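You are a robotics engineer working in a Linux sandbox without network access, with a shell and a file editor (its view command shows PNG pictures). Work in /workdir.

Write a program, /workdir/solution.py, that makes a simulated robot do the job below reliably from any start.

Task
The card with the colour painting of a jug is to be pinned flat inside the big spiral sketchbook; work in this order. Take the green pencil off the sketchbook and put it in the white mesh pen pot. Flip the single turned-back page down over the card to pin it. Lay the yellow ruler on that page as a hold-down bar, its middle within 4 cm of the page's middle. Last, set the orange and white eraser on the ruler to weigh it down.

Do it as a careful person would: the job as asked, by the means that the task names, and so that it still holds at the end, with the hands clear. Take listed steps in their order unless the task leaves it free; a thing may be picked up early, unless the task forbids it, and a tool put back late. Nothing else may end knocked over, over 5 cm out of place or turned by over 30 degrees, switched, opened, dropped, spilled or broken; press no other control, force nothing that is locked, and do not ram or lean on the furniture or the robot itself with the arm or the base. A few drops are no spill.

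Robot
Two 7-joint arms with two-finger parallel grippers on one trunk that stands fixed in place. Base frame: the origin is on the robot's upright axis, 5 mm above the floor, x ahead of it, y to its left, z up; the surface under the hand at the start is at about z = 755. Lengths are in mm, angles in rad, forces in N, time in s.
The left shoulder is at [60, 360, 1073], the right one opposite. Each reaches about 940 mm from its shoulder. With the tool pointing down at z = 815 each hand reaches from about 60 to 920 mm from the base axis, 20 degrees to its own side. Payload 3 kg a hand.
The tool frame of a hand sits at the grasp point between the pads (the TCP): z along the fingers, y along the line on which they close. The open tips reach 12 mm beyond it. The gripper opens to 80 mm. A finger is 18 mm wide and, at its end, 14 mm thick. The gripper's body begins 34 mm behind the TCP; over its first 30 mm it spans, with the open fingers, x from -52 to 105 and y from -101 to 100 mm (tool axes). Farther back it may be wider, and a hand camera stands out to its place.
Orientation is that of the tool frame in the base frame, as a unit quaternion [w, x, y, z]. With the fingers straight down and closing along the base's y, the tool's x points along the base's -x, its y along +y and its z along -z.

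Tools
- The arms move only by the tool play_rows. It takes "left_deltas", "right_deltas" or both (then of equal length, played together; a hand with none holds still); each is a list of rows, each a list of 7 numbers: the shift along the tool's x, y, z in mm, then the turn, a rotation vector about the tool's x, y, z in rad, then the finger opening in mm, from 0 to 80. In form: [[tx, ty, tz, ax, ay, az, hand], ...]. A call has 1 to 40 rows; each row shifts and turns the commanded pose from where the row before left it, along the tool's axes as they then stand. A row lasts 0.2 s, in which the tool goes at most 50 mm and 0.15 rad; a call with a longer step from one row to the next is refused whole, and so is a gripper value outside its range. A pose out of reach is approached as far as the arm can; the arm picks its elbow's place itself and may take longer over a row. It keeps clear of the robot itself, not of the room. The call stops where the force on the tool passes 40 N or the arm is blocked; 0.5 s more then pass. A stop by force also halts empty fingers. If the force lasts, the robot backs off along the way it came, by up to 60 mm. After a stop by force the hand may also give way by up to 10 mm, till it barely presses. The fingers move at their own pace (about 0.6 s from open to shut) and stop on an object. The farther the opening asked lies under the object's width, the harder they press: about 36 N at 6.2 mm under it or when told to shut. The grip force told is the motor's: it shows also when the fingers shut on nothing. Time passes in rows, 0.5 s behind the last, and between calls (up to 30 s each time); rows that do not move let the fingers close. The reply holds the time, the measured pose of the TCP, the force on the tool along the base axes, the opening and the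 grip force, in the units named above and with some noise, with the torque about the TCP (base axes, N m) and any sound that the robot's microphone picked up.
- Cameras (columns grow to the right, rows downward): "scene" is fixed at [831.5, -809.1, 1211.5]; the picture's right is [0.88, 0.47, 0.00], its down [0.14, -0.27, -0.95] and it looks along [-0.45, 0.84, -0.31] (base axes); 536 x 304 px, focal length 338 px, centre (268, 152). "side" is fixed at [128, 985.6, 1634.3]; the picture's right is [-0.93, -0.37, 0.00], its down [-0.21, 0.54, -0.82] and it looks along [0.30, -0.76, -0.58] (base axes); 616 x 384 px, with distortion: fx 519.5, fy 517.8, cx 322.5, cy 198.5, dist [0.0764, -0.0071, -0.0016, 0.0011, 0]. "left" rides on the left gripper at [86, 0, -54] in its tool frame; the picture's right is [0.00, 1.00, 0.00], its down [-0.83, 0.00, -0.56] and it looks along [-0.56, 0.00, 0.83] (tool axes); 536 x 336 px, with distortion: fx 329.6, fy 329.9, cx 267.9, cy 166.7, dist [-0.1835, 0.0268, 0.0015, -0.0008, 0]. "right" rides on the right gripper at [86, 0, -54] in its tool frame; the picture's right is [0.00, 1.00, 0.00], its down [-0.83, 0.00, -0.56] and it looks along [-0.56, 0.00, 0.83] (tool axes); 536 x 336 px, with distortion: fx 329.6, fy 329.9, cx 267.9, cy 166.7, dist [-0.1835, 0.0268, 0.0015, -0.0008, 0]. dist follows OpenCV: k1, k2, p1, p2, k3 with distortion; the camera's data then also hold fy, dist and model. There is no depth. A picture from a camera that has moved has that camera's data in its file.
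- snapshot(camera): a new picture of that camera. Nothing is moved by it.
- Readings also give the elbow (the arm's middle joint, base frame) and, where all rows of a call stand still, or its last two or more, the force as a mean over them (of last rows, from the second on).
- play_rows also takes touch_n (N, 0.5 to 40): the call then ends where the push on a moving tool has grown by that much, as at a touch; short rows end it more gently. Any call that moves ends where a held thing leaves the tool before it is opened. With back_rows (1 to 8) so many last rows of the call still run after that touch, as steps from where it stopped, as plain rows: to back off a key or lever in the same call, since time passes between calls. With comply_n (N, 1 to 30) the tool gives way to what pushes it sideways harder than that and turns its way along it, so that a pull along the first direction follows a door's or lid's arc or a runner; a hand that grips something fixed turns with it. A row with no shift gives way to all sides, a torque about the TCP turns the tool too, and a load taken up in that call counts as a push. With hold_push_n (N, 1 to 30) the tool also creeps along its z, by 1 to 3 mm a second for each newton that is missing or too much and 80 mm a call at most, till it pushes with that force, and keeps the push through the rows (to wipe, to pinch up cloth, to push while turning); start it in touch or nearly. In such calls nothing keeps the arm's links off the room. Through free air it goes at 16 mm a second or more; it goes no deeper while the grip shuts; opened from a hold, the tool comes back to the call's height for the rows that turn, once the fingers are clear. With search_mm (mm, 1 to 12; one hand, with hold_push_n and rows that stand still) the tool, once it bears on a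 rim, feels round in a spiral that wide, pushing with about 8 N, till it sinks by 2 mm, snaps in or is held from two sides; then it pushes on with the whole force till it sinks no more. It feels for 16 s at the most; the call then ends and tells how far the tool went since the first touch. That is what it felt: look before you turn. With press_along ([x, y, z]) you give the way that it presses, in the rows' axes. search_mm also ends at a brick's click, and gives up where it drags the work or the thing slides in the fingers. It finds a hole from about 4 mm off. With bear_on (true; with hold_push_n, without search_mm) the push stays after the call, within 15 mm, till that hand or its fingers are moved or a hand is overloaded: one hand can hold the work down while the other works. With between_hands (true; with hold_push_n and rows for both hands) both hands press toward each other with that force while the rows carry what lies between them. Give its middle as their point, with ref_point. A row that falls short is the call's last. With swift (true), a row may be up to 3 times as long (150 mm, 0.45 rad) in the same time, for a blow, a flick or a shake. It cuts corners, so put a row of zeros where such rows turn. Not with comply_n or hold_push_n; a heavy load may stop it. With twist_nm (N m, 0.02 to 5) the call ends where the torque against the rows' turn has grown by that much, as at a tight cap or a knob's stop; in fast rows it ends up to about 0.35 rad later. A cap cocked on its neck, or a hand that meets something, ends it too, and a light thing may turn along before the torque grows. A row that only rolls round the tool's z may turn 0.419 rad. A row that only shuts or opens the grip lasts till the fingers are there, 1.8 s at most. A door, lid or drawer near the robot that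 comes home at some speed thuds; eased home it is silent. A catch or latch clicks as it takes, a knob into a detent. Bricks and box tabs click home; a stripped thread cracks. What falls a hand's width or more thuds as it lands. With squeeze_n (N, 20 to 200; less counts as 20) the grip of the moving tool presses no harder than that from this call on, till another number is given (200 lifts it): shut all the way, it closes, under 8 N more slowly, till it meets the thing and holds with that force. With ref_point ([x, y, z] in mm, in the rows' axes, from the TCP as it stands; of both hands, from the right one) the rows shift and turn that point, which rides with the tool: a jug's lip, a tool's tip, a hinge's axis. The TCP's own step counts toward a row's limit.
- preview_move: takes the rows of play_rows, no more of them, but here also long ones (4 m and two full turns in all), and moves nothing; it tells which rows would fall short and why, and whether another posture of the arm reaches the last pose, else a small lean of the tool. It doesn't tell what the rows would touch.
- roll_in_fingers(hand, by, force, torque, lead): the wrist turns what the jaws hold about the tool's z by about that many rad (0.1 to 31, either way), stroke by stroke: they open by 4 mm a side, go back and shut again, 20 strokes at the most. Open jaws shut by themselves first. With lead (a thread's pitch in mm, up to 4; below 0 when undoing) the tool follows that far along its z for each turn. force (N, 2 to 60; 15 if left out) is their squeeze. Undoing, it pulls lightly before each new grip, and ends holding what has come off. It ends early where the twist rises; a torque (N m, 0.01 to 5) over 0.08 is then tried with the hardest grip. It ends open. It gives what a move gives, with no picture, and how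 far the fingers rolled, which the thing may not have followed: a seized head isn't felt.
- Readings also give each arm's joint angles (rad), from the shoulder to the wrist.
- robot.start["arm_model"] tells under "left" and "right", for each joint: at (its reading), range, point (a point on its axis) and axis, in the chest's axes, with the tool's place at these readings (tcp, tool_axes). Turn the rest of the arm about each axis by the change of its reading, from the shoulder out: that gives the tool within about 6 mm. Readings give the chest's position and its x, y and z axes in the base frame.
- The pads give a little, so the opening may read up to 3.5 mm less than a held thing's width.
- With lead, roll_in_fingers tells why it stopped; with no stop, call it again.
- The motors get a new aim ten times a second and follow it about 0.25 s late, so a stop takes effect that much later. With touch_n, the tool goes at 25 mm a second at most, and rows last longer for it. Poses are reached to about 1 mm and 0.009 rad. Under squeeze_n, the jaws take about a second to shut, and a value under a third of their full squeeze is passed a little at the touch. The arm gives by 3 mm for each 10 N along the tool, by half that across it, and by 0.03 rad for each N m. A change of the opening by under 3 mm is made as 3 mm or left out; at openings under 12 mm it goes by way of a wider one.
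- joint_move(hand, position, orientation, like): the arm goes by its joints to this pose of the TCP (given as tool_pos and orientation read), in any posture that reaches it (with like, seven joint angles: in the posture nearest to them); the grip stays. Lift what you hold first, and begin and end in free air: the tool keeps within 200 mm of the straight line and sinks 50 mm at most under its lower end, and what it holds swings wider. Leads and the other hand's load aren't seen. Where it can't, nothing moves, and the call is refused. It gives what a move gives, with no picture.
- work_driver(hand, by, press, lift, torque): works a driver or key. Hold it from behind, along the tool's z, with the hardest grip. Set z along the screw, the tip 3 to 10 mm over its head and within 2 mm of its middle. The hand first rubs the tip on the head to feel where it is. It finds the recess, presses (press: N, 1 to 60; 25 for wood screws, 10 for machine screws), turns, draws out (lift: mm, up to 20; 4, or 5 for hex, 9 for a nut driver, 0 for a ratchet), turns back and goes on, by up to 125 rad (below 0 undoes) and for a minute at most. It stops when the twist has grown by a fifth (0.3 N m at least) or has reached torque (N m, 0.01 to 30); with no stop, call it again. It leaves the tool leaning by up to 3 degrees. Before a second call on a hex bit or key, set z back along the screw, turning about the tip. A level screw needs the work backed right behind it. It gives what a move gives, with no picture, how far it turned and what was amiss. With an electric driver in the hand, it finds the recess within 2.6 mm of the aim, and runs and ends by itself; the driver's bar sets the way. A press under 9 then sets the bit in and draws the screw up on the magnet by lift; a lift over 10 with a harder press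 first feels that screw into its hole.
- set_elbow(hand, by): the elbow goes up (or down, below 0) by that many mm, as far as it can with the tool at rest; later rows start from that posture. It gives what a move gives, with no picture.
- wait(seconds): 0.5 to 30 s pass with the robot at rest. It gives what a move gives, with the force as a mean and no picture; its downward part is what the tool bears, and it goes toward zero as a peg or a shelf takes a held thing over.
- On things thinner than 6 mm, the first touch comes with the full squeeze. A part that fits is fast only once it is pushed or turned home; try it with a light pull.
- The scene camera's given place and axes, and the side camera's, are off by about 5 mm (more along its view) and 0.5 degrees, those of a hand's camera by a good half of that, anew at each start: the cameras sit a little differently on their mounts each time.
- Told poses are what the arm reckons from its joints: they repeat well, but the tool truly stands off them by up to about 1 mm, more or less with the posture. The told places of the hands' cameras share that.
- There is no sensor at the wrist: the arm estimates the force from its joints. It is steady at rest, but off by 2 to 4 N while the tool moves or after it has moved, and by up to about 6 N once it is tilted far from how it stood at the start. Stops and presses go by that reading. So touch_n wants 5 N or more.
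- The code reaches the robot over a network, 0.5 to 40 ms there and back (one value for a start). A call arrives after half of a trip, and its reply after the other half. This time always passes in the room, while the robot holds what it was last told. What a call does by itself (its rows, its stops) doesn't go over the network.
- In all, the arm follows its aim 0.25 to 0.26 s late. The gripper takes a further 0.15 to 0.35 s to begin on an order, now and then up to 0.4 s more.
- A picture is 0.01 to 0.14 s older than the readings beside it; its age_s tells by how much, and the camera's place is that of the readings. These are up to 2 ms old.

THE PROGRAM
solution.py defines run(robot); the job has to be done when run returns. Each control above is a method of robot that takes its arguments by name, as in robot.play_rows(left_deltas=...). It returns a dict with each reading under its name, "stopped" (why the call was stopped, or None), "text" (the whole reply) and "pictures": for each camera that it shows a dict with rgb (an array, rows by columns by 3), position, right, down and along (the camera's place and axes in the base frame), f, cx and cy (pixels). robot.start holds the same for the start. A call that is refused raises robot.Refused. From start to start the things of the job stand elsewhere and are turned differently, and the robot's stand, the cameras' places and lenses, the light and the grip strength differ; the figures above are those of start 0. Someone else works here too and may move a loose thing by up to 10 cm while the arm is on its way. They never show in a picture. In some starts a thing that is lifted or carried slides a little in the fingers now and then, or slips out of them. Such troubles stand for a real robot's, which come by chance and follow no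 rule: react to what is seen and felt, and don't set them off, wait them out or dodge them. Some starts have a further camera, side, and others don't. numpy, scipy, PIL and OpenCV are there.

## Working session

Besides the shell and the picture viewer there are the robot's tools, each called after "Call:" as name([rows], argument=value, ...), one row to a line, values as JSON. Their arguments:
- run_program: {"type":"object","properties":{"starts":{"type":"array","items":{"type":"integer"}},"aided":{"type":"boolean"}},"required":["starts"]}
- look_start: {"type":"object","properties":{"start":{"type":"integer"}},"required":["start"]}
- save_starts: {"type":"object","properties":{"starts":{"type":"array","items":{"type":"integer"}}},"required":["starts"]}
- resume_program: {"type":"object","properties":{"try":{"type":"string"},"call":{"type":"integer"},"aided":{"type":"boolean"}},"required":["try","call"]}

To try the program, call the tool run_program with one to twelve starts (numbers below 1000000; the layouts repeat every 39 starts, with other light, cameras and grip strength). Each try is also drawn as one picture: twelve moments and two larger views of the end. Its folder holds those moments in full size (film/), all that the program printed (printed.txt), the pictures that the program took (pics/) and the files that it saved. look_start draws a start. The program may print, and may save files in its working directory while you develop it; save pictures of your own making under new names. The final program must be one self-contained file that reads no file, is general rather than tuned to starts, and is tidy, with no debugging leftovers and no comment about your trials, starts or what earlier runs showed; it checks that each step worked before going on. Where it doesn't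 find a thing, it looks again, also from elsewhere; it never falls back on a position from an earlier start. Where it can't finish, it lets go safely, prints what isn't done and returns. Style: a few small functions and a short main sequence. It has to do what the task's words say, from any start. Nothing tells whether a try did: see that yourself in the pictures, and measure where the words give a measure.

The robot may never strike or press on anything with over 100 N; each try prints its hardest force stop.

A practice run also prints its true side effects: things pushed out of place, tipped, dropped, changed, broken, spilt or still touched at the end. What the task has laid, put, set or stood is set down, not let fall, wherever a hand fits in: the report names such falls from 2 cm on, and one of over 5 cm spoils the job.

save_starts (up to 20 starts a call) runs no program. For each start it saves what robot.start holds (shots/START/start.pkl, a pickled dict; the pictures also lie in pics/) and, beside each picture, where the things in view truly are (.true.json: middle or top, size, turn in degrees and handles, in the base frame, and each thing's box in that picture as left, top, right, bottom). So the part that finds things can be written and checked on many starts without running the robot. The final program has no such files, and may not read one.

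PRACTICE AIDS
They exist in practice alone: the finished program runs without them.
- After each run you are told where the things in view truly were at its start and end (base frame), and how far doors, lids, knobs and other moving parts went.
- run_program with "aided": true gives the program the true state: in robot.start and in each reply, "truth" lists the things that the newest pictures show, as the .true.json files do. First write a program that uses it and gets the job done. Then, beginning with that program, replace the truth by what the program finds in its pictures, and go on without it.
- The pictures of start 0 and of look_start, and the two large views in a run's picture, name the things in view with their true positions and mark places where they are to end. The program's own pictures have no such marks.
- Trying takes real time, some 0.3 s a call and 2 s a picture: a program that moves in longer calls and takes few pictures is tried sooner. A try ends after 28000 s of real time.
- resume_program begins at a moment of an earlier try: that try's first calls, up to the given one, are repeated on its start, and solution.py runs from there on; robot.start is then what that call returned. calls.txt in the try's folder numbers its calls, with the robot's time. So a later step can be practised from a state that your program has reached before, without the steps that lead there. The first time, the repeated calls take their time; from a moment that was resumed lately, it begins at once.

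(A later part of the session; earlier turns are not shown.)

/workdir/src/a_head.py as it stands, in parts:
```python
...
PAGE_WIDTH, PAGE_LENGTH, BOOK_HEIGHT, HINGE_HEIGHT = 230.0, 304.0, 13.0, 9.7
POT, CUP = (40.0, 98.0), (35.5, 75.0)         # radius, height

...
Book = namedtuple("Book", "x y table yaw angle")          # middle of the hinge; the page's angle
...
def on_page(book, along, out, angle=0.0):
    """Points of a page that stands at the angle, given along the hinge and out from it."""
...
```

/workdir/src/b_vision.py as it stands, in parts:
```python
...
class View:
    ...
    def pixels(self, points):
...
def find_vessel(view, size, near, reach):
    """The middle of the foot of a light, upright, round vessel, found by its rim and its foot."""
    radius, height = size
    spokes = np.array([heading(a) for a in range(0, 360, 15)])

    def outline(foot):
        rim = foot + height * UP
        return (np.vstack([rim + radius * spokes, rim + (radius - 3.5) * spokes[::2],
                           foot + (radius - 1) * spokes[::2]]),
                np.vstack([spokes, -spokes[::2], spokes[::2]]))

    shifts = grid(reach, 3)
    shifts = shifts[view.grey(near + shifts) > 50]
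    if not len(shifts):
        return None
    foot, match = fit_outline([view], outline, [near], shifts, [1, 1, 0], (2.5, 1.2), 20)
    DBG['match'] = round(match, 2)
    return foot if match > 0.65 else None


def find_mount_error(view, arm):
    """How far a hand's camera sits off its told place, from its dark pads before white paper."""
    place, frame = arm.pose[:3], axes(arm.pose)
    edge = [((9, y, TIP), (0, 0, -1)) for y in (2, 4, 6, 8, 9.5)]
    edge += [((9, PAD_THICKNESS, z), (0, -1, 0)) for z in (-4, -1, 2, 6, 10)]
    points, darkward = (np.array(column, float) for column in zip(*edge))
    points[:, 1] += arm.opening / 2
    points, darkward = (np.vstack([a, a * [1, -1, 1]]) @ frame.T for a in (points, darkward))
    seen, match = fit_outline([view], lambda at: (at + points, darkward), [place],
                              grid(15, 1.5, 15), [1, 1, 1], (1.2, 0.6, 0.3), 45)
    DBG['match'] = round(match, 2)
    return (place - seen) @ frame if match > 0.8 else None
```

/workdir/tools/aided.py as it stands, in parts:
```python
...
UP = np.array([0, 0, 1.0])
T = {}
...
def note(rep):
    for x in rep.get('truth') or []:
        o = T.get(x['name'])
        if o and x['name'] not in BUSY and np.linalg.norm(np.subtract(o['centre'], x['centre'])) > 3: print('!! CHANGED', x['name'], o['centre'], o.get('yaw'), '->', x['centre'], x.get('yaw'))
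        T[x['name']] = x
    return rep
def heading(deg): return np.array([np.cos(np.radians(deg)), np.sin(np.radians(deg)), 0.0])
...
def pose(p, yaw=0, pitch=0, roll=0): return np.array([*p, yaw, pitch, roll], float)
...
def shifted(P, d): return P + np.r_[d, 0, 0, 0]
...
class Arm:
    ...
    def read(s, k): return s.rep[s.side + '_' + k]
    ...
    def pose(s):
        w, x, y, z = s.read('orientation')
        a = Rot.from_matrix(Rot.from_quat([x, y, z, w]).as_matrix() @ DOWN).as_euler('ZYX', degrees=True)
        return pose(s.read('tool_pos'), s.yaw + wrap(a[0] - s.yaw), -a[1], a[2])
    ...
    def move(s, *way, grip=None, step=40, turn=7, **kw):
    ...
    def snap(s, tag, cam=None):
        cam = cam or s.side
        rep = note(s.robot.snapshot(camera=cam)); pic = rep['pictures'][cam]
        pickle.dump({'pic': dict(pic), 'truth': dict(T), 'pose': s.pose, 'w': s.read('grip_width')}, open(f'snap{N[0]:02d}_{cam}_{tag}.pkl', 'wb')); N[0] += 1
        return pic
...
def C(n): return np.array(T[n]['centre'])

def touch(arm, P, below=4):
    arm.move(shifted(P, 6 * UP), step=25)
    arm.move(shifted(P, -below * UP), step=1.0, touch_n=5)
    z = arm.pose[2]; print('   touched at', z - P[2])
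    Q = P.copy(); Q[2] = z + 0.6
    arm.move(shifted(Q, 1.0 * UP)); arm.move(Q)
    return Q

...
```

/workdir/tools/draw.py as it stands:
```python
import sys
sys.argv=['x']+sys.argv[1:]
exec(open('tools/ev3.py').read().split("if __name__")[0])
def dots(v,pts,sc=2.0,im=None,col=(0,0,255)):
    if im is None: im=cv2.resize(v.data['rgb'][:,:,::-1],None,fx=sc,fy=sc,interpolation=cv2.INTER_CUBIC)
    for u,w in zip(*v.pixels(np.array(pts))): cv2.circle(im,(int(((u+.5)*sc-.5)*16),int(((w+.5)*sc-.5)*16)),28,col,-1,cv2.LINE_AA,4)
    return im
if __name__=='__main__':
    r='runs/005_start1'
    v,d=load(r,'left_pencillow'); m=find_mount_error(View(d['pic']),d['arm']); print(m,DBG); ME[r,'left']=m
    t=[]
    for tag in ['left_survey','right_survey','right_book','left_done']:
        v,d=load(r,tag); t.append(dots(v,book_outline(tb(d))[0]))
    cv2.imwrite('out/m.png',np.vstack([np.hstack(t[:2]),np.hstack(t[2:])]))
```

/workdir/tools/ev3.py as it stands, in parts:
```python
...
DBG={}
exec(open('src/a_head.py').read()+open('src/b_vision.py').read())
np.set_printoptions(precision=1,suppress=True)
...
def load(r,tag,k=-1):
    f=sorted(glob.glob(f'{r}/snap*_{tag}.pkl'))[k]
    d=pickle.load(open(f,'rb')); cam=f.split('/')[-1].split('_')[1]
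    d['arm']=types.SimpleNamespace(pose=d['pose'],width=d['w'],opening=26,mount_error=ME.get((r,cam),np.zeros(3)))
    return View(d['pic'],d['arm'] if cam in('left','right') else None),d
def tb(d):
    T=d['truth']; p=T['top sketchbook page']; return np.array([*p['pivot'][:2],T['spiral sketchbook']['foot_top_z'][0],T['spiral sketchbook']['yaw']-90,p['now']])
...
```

```bash
cd /workdir && sed -i 's/for y in (2, 4, 6, 8, 9.5)/for y in (1.5, 3.5, 5.5, 7.5)/; s/for z in (-4, -1, 2, 6, 10)/for z in (0, 3, 6, 9)/' src/b_vision.py && python3 tools/ev3.py | cut -c1-210 | grep -v right_ove
```

```text
start1 mount [-4.  -0.1  3.1] 0.98 book [-5.9 -1.9  1.   0.8  0.8] 0.97 0.81 0.7s shut [-5.1 -0.8  0.  -0.5 -0.4] 0.59 0.92
   held 21.0 117 [3.6 3. ]   held none   pencil [-2.   5.2]   eraser [ 0.7 -0.7]   erasersurvey [-2.9 -2.7] 0.0s
start13 mount [ 0.6 -2.5 -3. ] 0.99 book [-0.4  4.7 -6.3 -0.2 -4.2] 0.89 0.85 0.7s shut [-2.5  1.4  0.  -0.5 -0.4] 0.55 0.92
   held 19.7 135 [3.  1.1]   held none   pencil [-0.6  6.4]   eraser [-0.5  0.3]   erasersurvey [-1.2 -1.2] 0.0s
start19 mount [3.  1.5 1. ] 0.98 book [ 6.5 -6.  -0.2 -0.5 -2.6] 0.93 0.84 0.7s shut [ 1.7  1.1  0.  -0.3 -0.4] 0.62 0.92
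   held 20.2 83 [-37.4  -8.7]   held 20.0 61 [-6.2  1.2]   pencil [0.3 4.5]   eraser [-0.3 -0.4]   erasersurvey [ 3.1 -0.3] 0.0s
start20 mount [-0.6  5.4  0. ] 0.99 book [-1.4 -5.3  1.3 -0.3 -0.5] 0.95 0.82 0.6s shut None 0.34 0.3
   held none   held none   pencil [-0.5  4.8]   eraser [ 0.2 -0.8]   erasersurvey [ 1.7 -0.7] 0.0s
start26 mount [1.9 0.6 3.8] 0.99 book [-2.3 -2.9 -0.1  0.5 -0.4] 0.94 0.83 0.7s shut [-3.5  0.3  0.   0.5 -0.4] 0.64 0.95
   held 20.9 92 [4.3 7.3]   held none   pencil [-0.5  6. ]   eraser [-0.4  1.1]   erasersurvey [-4.  -1.3] 0.0s
start37 mount [ 2.4 -1.1  1.6] 0.98 book [-2.  -2.9  0.1  0.3  0.2] 0.95 0.83 0.7s shut None 0.42 0.5
   held 18.4 68 [5.6 3.9]   held none   pencil [0.4 5.2]   eraser [ 0.1 -0.5]   erasersurvey [-2.4  0. ] 0.0s
start4 mount [-1.8 -2.5  4.2] 0.98 book [0.4 1.1 0.6 0.3 0.9] 0.93 0.8 0.5s shut [ 0.1  0.1  0.  -0.  -0.4] 0.59 0.94
   held 20.9 116 [3.1 2.8]   held 17.2 56 [ 0.8 -6.2]   pencil [-0.8  5.4]   eraser [1.1 0.1]   erasersurvey [ 0.5 -1.8] 0.0s
start5 mount [-3.7  0.6  5.8] 0.99 book [ 0.6 -4.1  2.5 -0.5  3.3] 0.92 0.81 0.7s shut [ 1.1  0.9  0.   0.  -0.4] 0.63 0.94
   held 20.6 74 [1.7 8.4]   held 21.2 56 [-9.6  3.6]   pencil [-0.1  3.6]   eraser [1.8 0.7]   erasersurvey [ 1.4 -0.7] 0.0s
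```

```bash
cd /workdir && grep -h '!!' runs/005_start{19,37,20}/printed.txt | cut -c1-220; cut -c1-150 runs/005_start20/calls.txt | sed -n '44,62p'
```

```text
!! in hand pencil [48.  0. 30.] yaw 179 tilt 0 w 5.7
!! in hand pencil [49.  0. 31.] yaw 180 tilt 18 w 5.4
!! in hand pencil [49.  1. 31.] yaw 178 tilt 70 w 5.4
!! in hand pencil [49. -0. 32.] yaw 178 tilt 70 w 5.4
!! SHORT [0. 1. 5. 0. 0. 0.] ["right joints allow a turn about the tool's z of: [1.571, -5.061]"]
!! SHORT [1. 0. 5. 0. 0. 0.] ["right joints allow a turn about the tool's z of: [1.047, -5.061]"]
!! in hand ruler [ 0.  0. 11.] yaw 180 tilt 0 w 32.7
!! in hand ruler [ 0.  0. 11.] yaw 180 tilt 0 w 32.7
!! in hand ruler [-0. -1. 12.] yaw 180 tilt 0 w 32.7
!! in hand eraser [-1.  0.  9.] yaw 0 tilt 0 w 21.1
!! in hand eraser [-0. -0.  9.] yaw 0 tilt 0 w 21.1
!! in hand eraser [ 1. -0. 11.] yaw 0 tilt 0 w 21.1
!! in hand pencil [48. -0. 30.] yaw 180 tilt 0 w 6.0
!! in hand pencil [48. -1. 29.] yaw -180 tilt 1 w 6.0
!! in hand pencil [47. -1. 30.] yaw 179 tilt 70 w 6.0
!! in hand pencil [48.  0. 30.] yaw -179 tilt 70 w 6.0
!! left flips False
!! SHORT [  1. 101.  86.   0.   2.   4.] ['left hand out of reach, approached as far as the arm can: row 16 (row 16: the arm would meet the other arm; short by 24.0 mm and 0.017 rad)', "left joints allow a turn about the
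!! SHORT [  1.  68. 147.   0.   2.   4.] ['left hand out of reach, approached as far as the arm can: row 1 (row 1: the arm would meet the other arm; short by 13.0 mm and 0.0 rad)', "left joints allow a turn about the too
!! SHORT [129. 147.  25.   0.   2.  27.] ['left hand out of reach, approached as far as the arm can: row 1 (row 1: the arm would meet the other arm; short by 19.0 mm and 0.017 rad)', "left joints allow a turn about the t
!! SHORT [0. 2. 5. 0. 0. 0.] ["left joints allow a turn about the tool's z of: [4.538, -2.443]"]
!! SHORT [1. 1. 4. 0. 0. 1.] ["left joints allow a turn about the tool's z of: [4.538, -2.443]"]
!! in hand ruler [ 1.  1. 10.] yaw 180 tilt 0 w 33.0
!! in hand ruler [ 1.  1. 10.] yaw 180 tilt 0 w 33.0
!! CHANGED pen pot [432.0, 346.0, 807.0] 130.0 -> [332.0, 518.0, 807.0] 60.0
!! CHANGED spiral sketchbook [503.0, 64.0, 768.0] 91.0 -> [307.0, 291.0, 768.0] 130.0
!! CHANGED painted jug card [533.0, 70.0, 771.0] 91.0 -> [324.0, 315.0, 771.0] 131.0
!! in hand ruler [ 0.  0. 11.] yaw -180 tilt 1 w 33.0
!! CHANGED pen pot [332.0, 518.0, 807.0] 60.0 -> [327.0, 525.0, 807.0] 52.0
!! CHANGED spiral sketchbook [307.0, 291.0, 768.0] 130.0 -> [301.0, 293.0, 768.0] 133.0
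!! CHANGED painted jug card [324.0, 315.0, 771.0] 131.0 -> [318.0, 318.0, 771.0] 133.0
!! in hand eraser [-2. -0.  7.] yaw 0 tilt 0 w 21.2
!! in hand eraser [-1.  0.  9.] yaw 0 tilt 0 w 21.2
!! in hand eraser [-1.  0. 14.] yaw 0 tilt 1 w 20.9
!! in hand pencil [48. -0. 29.] yaw 180 tilt 0 w 5.9
!! in hand pencil [47.  0. 30.] yaw -180 tilt 0 w 5.9
!! in hand pencil [48.  0. 29.] yaw 178 tilt 70 w 5.9
!! in hand pencil [48.  0. 29.] yaw 179 tilt 70 w 5.9
!! heard thud 57.1
!! in hand ruler [ 0.  0. 11.] yaw -180 tilt 0 w 32.9
!! SHORT [0. 0. 0. 0. 0. 0.] ["right joints allow a turn about the tool's z of: [0.524, -5.411]", 'heard: thud', 'stopped in row 3 (right hand): the held thing left the tool; the commanded pose is now the measured one']
!! heard thud 78.4
!! in hand ruler [  1.  -4. 121.] yaw -180 tilt 0 w 0.0
!! in hand ruler [  78. -449.  125.] yaw 85 tilt 0 w 0.0
!! in hand eraser [ 1. -0.  8.] yaw -90 tilt 0 w 61.3
!! in hand eraser [ 0. -0.  9.] yaw -90 tilt 0 w 61.3
!! SHORT [ 7. 61. 95.  2.  0.  0.] ['left hand out of reach, approached as far as the arm can: row 22 (row 22: the arm would meet the other arm; short by 23.0 mm and 0.017 rad)', "left joints allow a turn about the tool'
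!! in hand eraser [ 0. -0.  8.] yaw -90 tilt 0 w 61.3
!! SHORT [  8.  61. 169.   2.   0.   0.] ['left hand out of reach, approached as far as the arm can: row 1 (row 1: the arm would meet the other arm; short by 22.0 mm and 0.0 rad)', "left joints allow a turn about the too
!! SHORT [ 7. 60.  2.  2.  0.  0.] ['left hand out of reach, approached as far as the arm can: row 1 (row 1: the arm would meet the other arm; short by 30.0 mm and 0.017 rad)', "left joints allow a turn about the tool's 
!! SHORT [ 7. 60.  0.  2.  0.  0.] ['left hand out of reach, approached as far as the arm can: row 1 (row 1: the arm would meet the other arm; short by 30.0 mm and 0.017 rad)', "left joints allow a turn about the tool's 
!! SHORT [ 7. 60.  0.  2.  0.  0.] ['left hand out of reach, approached as far as the arm can: row 1 (row 1: the arm would meet the other arm; short by 30.0 mm and 0.017 rad)', "left joints allow a turn about the tool's 
!! heard thud 153.3
!! SHORT [ 23. 391. 135.  87.  20.   0.] ['left hand out of reach, approached as far as the arm can: row 1 (row 1: the arm would meet the other arm; short by 39.0 mm and 0.017 rad)', "left joints allow a turn about the t
44 64.8 s play_rows
45 64.8 s snapshot
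46 68.3 s play_rows
47 68.3 s snapshot
48 71.2 s play_rows
49 71.2 s snapshot
50 72.1 s play_rows
51 73.9 s play_rows
52 74.6 s play_rows
53 75.3 s play_rows
54 75.3 s snapshot
55 77.2 s play_rows
56 78.4 s play_rows
57 81.7 s play_rows
58 81.7 s snapshot
59 83.0 s play_rows
60 85.7 s play_rows
61 86.4 s play_rows
62 87.1 s play_rows
```

```bash
cd /workdir && python3 - <<'E'
s=open('tools/aided.py').read().split('def run(robot)')[0]
s+='''
def run(robot):
    note(robot.start)
    L, R = Arm(robot, 'left'), Arm(robot, 'right')
    R.move(pose([400, -380, 1200], 0, -20), grip=60); R.snap('x'); R.snap('x', 'scene')
    table = T['spiral sketchbook']['foot_top_z'][0]
    pg = T['top sketchbook page']; hinge = np.array(pg['pivot']); psi = T['spiral sketchbook']['yaw'] - 90
    mid = hinge + 115.5 * heading(psi + 90)
    c = C('ruler'); yaw = (T['ruler']['yaw'] + 95) % 180 - 95
    R.move(pose(c + 130 * UP, yaw), pose(c + 45 * UP, yaw))
    G = touch(R, pose([c[0], c[1], table + 12], yaw))
    BUSY.add('ruler'); R.move(G, grip=0); R.move(shifted(G, 110 * UP))
    P = pose([mid[0], mid[1], G[2] + 14], psi)
    R.move(shifted(P, 96 * UP))
    P = touch(R, P); R.move(P, grip=55); R.move(shifted(P, 100 * UP))
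    print('\\n' * 3000)
'''
open('solution.py','w').write(s)
E
```

```text
(no output)
```

Call:
resume_program(try="005_start20", call=56, aided=true)

```text
start 20: the program ran to its end; ended at 105 s after 17 calls; force stops 0; side effects: ruler was dropped, not set down; ruler was let fall 10 cm into its place; picture: runs/006_start20/film.png
truly, at the start (base frame, mm): pencil middle [432.0, 111.0, 783.0], turned 91.0 degrees; pen pot middle [577.0, 427.0, 815.0], turned -3.0 degrees; top sketchbook page middle [516.0, -117.0, 828.0], turned to 151.7 degrees (shut 0.0, open 178.0); ruler middle [446.0, -349.0, 768.0], turned 86.0 degrees; spiral sketchbook middle [512.0, 97.0, 776.0], turned 91.0 degrees; eraser middle [540.0, 537.0, 772.0], turned -146.0 degrees; rinse cup middle [622.0, -175.0, 804.0], turned 91.0 degrees; used sap green paint pan middle [736.0, -110.0, 781.0], turned -89.0 degrees; used umber paint pan middle [736.0, -129.0, 781.0], turned -89.0 degrees; used sienna paint pan middle [735.0, -92.0, 781.0], turned -89.0 degrees; used olive paint pan middle [736.0, -148.0, 781.0], turned -89.0 degrees; used sepia paint pan middle [737.0, -166.0, 781.0], turned -89.0 degrees
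truly, at the end (base frame, mm): pencil middle [590.0, 418.0, 841.0], turned 143.0 degrees; pen pot middle [577.0, 427.0, 815.0], turned -3.0 degrees; top sketchbook page middle [512.0, 102.0, 780.0], turned to 0.4 degrees (shut 0.0, open 178.0); ruler middle [464.0, -167.0, 783.0], turned 142.0 degrees; spiral sketchbook middle [512.0, 97.0, 776.0], turned 91.0 degrees; eraser middle [540.0, 537.0, 772.0], turned -146.0 degrees; painted jug card middle [542.0, 103.0, 779.0], turned 91.0 degrees; rinse cup middle [622.0, -175.0, 804.0], turned 91.0 degrees; used sienna paint pan middle [735.0, -92.0, 781.0], turned -89.0 degrees; used sap green paint pan middle [736.0, -110.0, 781.0], turned -89.0 degrees; used teal paint pan middle [756.0, -91.0, 781.0], turned -89.0 degrees; used umber paint pan middle [736.0, -129.0, 781.0], turned -89.0 degrees; used sky blue paint pan middle [756.0, -110.0, 781.0], turned -89.0 degrees; used rose red paint pan middle [777.0, -91.0, 781.0], turned -89.0 degrees; used olive paint pan middle [736.0, -148.0, 781.0], turned -89.0 degrees; used indigo paint pan middle [757.0, -129.0, 781.0], turned -89.0 degrees
truly, parts that move: top sketchbook page turns from 0 (shut) to 178 (open) degrees: 151.7 at the start, 0.4 to 151.7 on the way, 0.4 at the end
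```

```bash
cd /workdir && grep -v '^$' runs/006_start20/printed.txt | cut -c1-200; grep -v '^$' runs/005_start1/printed.txt | grep -n -B6 -A3 'left the tool' | cut -c1-170 | head -30
```

```text
r t 82.4 aim [400.0, -380.0, 1200.0, 0.0, -20.0, 0.0] err [0.1, -0.3, -0.4, -0.1, -0.1, -0.0] F [0.4, 1.0, 2.2] w 59.7 0.1 q [0.1, -0.4, -0.1, 2.2, -0.0, 1.8, -0.0] el 1393 
r t 87.0 aim [441.0, -348.0, 813.0, -94.0, 0.0, 0.0] err [-0.2, 0.2, -0.1, 0.1, 0.2, -0.1] F [1.3, 0.3, 1.8] w 59.7 0.1 q [-0.2, 0.1, 0.2, 2.8, -0.2, 0.2, 1.8] el 1374 
r t 87.9 aim [441.0, -348.0, 784.0, -94.0, 0.0, 0.0] err [0.2, -0.2, -0.6, 0.1, 0.3, -0.2] F [1.7, 0.4, 1.5] w 59.7 0.0 q [-0.2, 0.3, 0.1, 2.7, -0.3, 0.2, 1.9] el 1358 
r t 90.3 aim [441.0, -348.0, 774.0, -94.0, 0.0, 0.0] err [0.4, -0.8, 4.8, 0.1, 0.2, -0.1] F [0.4, -0.7, 1.7] w 59.7 0.2 q [-0.1, 0.3, 0.1, 2.7, -0.2, 0.1, 1.8] el 1356 stopped in row 9 (right hand): t
   touched at 0.7999999999999545
r t 91.2 aim [441.0, -348.0, 780.4, -94.0, 0.0, 0.0] err [0.1, 1.1, -0.2, -0.1, -0.1, -0.2] F [0.8, 1.0, 0.9] w 59.7 0.2 q [-0.1, 0.3, 0.1, 2.7, -0.2, 0.1, 1.8] el 1357 
r t 91.9 aim [441.0, -348.0, 779.4, -94.0, 0.0, 0.0] err [0.1, 1.0, -0.4, -0.1, -0.1, -0.2] F [0.5, 0.7, 1.5] w 59.7 0.0 q [-0.1, 0.3, 0.1, 2.7, -0.2, 0.1, 1.8] el 1356 
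r t 93.5 aim [441.0, -348.0, 779.4, -94.0, 0.0, 0.0] err [-0.3, 1.1, -0.3, -0.1, -0.1, -0.2] F [1.4, 0.2, 0.4] w 32.9 32.1 q [-0.1, 0.3, 0.1, 2.7, -0.2, 0.1, 1.8] el 1356 
r t 94.6 aim [441.0, -348.0, 889.4, -94.0, 0.0, 0.0] err [-0.6, 0.3, -0.6, -0.1, -0.2, -0.1] F [2.4, -0.2, -0.3] w 32.9 32.4 q [-0.2, -0.1, 0.2, 2.8, 0.1, 0.5, 1.6] el 1397 
!! SHORT [ 34. 217.   1.  46.   0.   0.] ["right joints allow a turn about the tool's z of: [0.698, -5.585]", 'heard: thud', 'stopped in row 8 (right hand): the held thing left the tool; the commanded
!! heard thud 96.6
r t 96.6 aim [512.0, 101.5, 889.4, 1.0, 0.0, 0.0] err [-34.0, -216.6, 0.9, -46.0, 0.0, -0.1] F [1.9, -1.2, 1.1] w 0.0 24.4 q [0.1, 0.1, 0.4, 2.4, -0.1, 0.6, 1.4] el 1376 stopped in row 8 (right hand):
r t 99.1 aim [512.0, 101.5, 799.4, 1.0, 0.0, 0.0] err [0.5, 0.1, -0.6, 0.1, -0.2, 0.1] F [1.2, -1.6, -0.2] w 0.0 24.0 q [0.4, 0.7, 0.4, 1.8, -0.4, 0.7, 1.1] el 1254 
r t 101.6 aim [512.0, 101.5, 789.4, 1.0, 0.0, 0.0] err [0.1, -0.4, 3.1, 0.0, -0.2, 0.2] F [2.5, -1.0, 2.1] w 0.0 24.0 q [0.4, 0.8, 0.4, 1.8, -0.5, 0.7, 1.1] el 1251 stopped in row 10 (right hand): the
   touched at -0.8999999999999773
r t 102.3 aim [512.0, 101.5, 794.1, 1.0, 0.0, 0.0] err [-0.3, 0.9, -0.6, 0.1, 0.5, -0.3] F [0.3, -0.5, 1.8] w 0.0 24.2 q [0.4, 0.8, 0.4, 1.8, -0.5, 0.7, 1.1] el 1252 
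r t 103.0 aim [512.0, 101.5, 793.1, 1.0, 0.0, 0.0] err [-0.3, 0.9, 0.4, 0.1, 0.3, -0.2] F [0.5, -0.4, 1.8] w 0.0 23.7 q [0.4, 0.8, 0.4, 1.8, -0.5, 0.7, 1.1] el 1252 
r t 104.2 aim [512.0, 101.5, 793.1, 1.0, 0.0, 0.0] err [-0.3, 0.9, 0.4, 0.1, 0.3, -0.2] F [0.4, -0.4, 1.8] w 55.4 0.0 q [0.4, 0.8, 0.4, 1.8, -0.5, 0.7, 1.1] el 1252 
r t 105.3 aim [512.0, 101.5, 893.1, 1.0, 0.0, 0.0] err [-0.7, 0.3, -0.4, 0.0, 0.3, -0.2] F [3.0, 0.0, 0.9] w 55.4 0.0 q [0.4, 0.6, 0.5, 1.8, -0.4, 0.8, 1.0] el 1301 
51-r t 79.3 aim [401.0, -274.0, 773.0, -35.0, 0.0, 0.0] err [0.1, 0.0, 0.0, -0.0, -0.1, -0.1] F [1.6, 1.9, -1.5] w 33.0 31.1 q [0.1, 0.3, 0.1, 2.8, -0.2, 0.1, 1.0] el 135
52-!! in hand ruler [ 0. -0. 12.] yaw 0 tilt 0 w 33.0
53-r t 80.4 aim [401.0, -274.0, 883.0, -35.0, 0.0, 0.0] err [-0.1, 0.4, -0.9, -0.0, -0.1, -0.1] F [1.2, -0.1, -3.7] w 33.0 30.2 q [0.0, -0.2, 0.2, 2.9, 0.1, 0.5, 0.8] el 
54-!! in hand ruler [-0. -0. 11.] yaw 0 tilt 0 w 33.0
55-r t 83.1 aim [487.9, 145.9, 883.0, 6.0, 0.0, 0.0] err [0.6, -0.1, -0.3, -0.0, 0.1, 0.2] F [-0.6, 1.1, -2.4] w 33.0 31.5 q [0.5, 0.6, 0.4, 1.8, -0.3, 0.8, 1.0] el 1287 
56-!! in hand ruler [ 1.  0. 12.] yaw 0 tilt 0 w 33.0
57:!! SHORT [0. 0. 1. 0. 0. 0.] ["right joints allow a turn about the tool's z of: [1.745, -5.061]", 'stopped in row 4 (right hand): the held thing left the tool; the com
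58:r t 84.5 aim [487.9, 145.9, 793.0, 6.0, 0.0, 0.0] err [0.2, -0.3, -0.6, -0.2, -0.2, 0.0] F [-0.8, 1.0, -1.4] w 0.0 22.8 q [0.5, 0.8, 0.4, 1.7, -0.4, 0.7, 1.0] el 1243 
59-r t 86.6 aim [487.9, 145.9, 783.0, 6.0, 0.0, 0.0] err [-0.2, -0.3, 6.0, -0.2, -0.1, 0.0] F [-0.7, 1.1, -0.3] w 0.0 22.9 q [0.5, 0.8, 0.4, 1.7, -0.4, 0.7, 1.0] el 1241 
60-   touched at 2.0
61-r t 87.3 aim [487.9, 145.9, 790.6, 6.0, 0.0, 0.0] err [-0.1, -0.2, -0.9, -0.2, -0.1, 0.0] F [-0.3, 1.2, -1.4] w 0.0 22.9 q [0.5, 0.8, 0.4, 1.7, -0.4, 0.7, 1.0] el 1242
```

```bash
cd /workdir && python3 - <<'E'
s=open('src/b_vision.py').read()
s=s.replace("radius, height = size\n","radius, foot_radius, height = size\n").replace("foot + (radius - 1) * spokes[::2]","foot + foot_radius * spokes[::2]").replace("return foot if match > 0.65 else None","return foot if match > DBG.get('thr',0.65) else None")
open('src/b_vision.py','w').write(s)
s=open('src/a_head.py').read()
s=s.replace("POT, CUP = (40.0, 98.0), (35.5, 75.0)         # radius, height","POT, CUP = (40, 39, 98), (35, 27, 75)         # radius at the rim and at the foot, height")
open('src/a_head.py','w').write(s)
E
cat > tools/d3.py <<'E'
exec(open('tools/draw.py').read().split("if __name__=='__main__':\n    r=")[0])
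t=[]; DBG['thr']=0
for r in sorted(glob.glob('runs/005_*')):
  for tag in ('right_shut','right_ruler'):
    v,d=load(r,tag); B=Book(*tb(d)); c=np.array(d['truth']['rinse cup']['centre']); c[2]=B.table
    near=on_page(B,0,-140); near[2]=B.table
    p=find_vessel(v,CUP,near,160); print(r,tag,p-c,DBG['match'])
    sp=np.array([heading(a) for a in range(0,360,20)])
    im=dots(v,np.vstack([p+75*UP+35*sp,p+27*sp]),2); u,w=v.pixels(c+35*UP)
    t.append(cv2.getRectSubPix(im,(240,240),(float(u*2),float(w*2))))
cv2.imwrite('out/m.png',np.vstack([np.hstack(t[i:i+8]) for i in (0,8)]))
E
python3 tools/d3.py
```

```text
runs/005_start1 right_shut [  4. -18.   0.] 0.37
runs/005_start1 right_ruler [ 1.5 -3.7  0. ] 0.7
runs/005_start13 right_shut [ 3.8 -5.   0. ] 0.57
runs/005_start13 right_ruler [3.  0.3 0. ] 0.59
runs/005_start19 right_shut [  1.7 -19.3   0. ] 0.36
runs/005_start19 right_ruler [-3.1 -0.9  0. ] 0.37
runs/005_start20 right_shut [-2.1 -5.1  0. ] 0.58
runs/005_start20 right_ruler [-2.5 -1.3  0. ] 0.61
runs/005_start26 right_shut [-2.3 -2.9  0. ] 0.59
runs/005_start26 right_ruler [-5.  -3.6  0. ] 0.64Traceback (most recent call last):
  File "/workdir/tools/d3.py", line 5, in <module>
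    v,d=load(r,tag); B=Book(*tb(d)); c=np.array(d['truth']['rinse cup']['centre']); c[2]=B.table
        ~~~~^^^^^^^
  File "<string>", line 7, in load
IndexError: list index out of range
```

View /workdir/out/m.png

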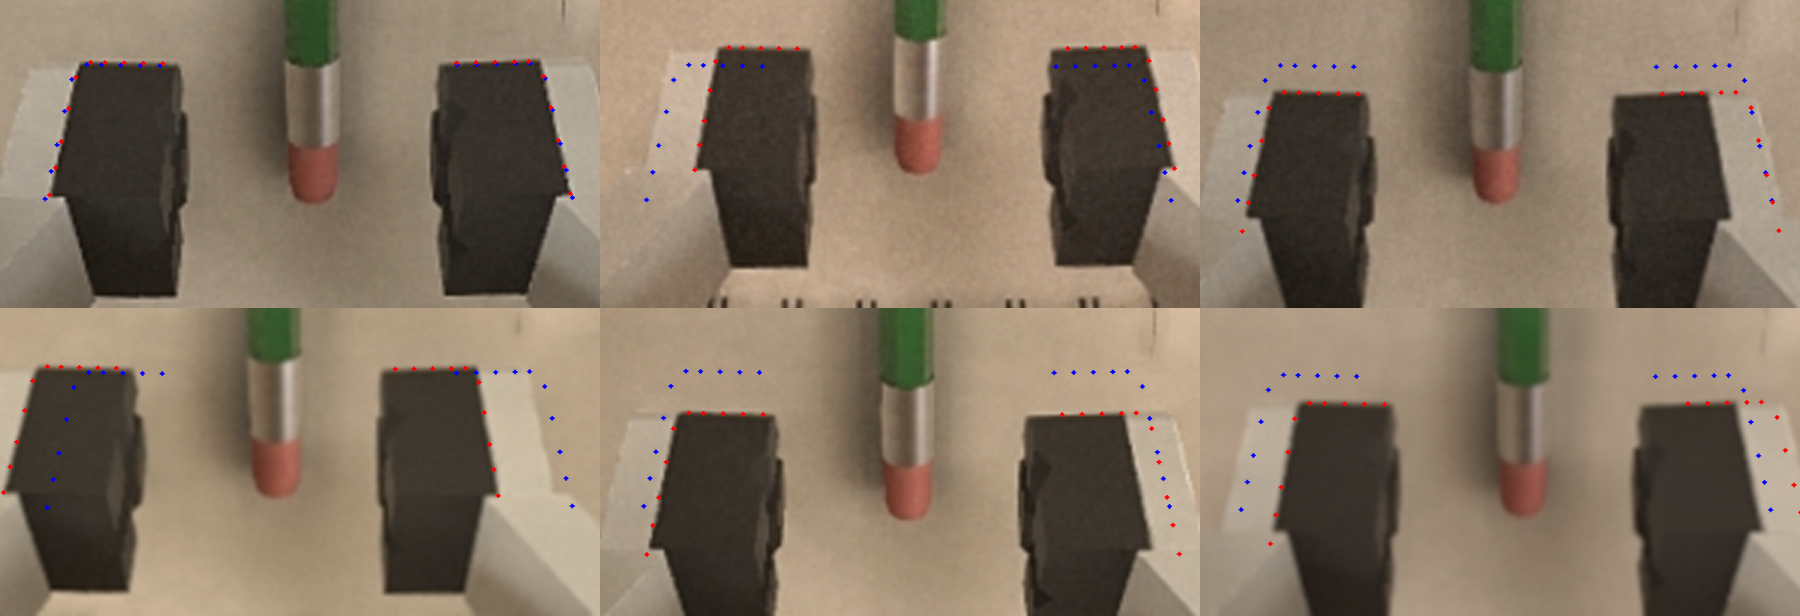

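```bash
cd /workdir && rm -f out/m.png && sed -i "s/^  for tag in ('right_shut','right_ruler'):/  for tag in ('right_rulerlaid' if r.endswith('37') else 'right_shut','right_ruler'):/" tools/d3.py && python3 tools/d3.py | tail -6 && ls -la out/m.png
```

```text
runs/005_start37 right_rulerlaid [-156.4  446.1    0. ] 0.28
runs/005_start37 right_ruler [-4.1 -0.7  0. ] 0.42
runs/005_start4 right_shut [0.4 1.  0. ] 0.63
runs/005_start4 right_ruler [ 0.3 -4.   0. ] 0.52
runs/005_start5 right_shut [ -1.3 -11.    0. ] 0.54
runs/005_start5 right_ruler [ 16.8 -56.3   0. ] 0.32
-rw-r--r-- 1 agent agent 1186873 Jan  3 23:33 out/m.png
```

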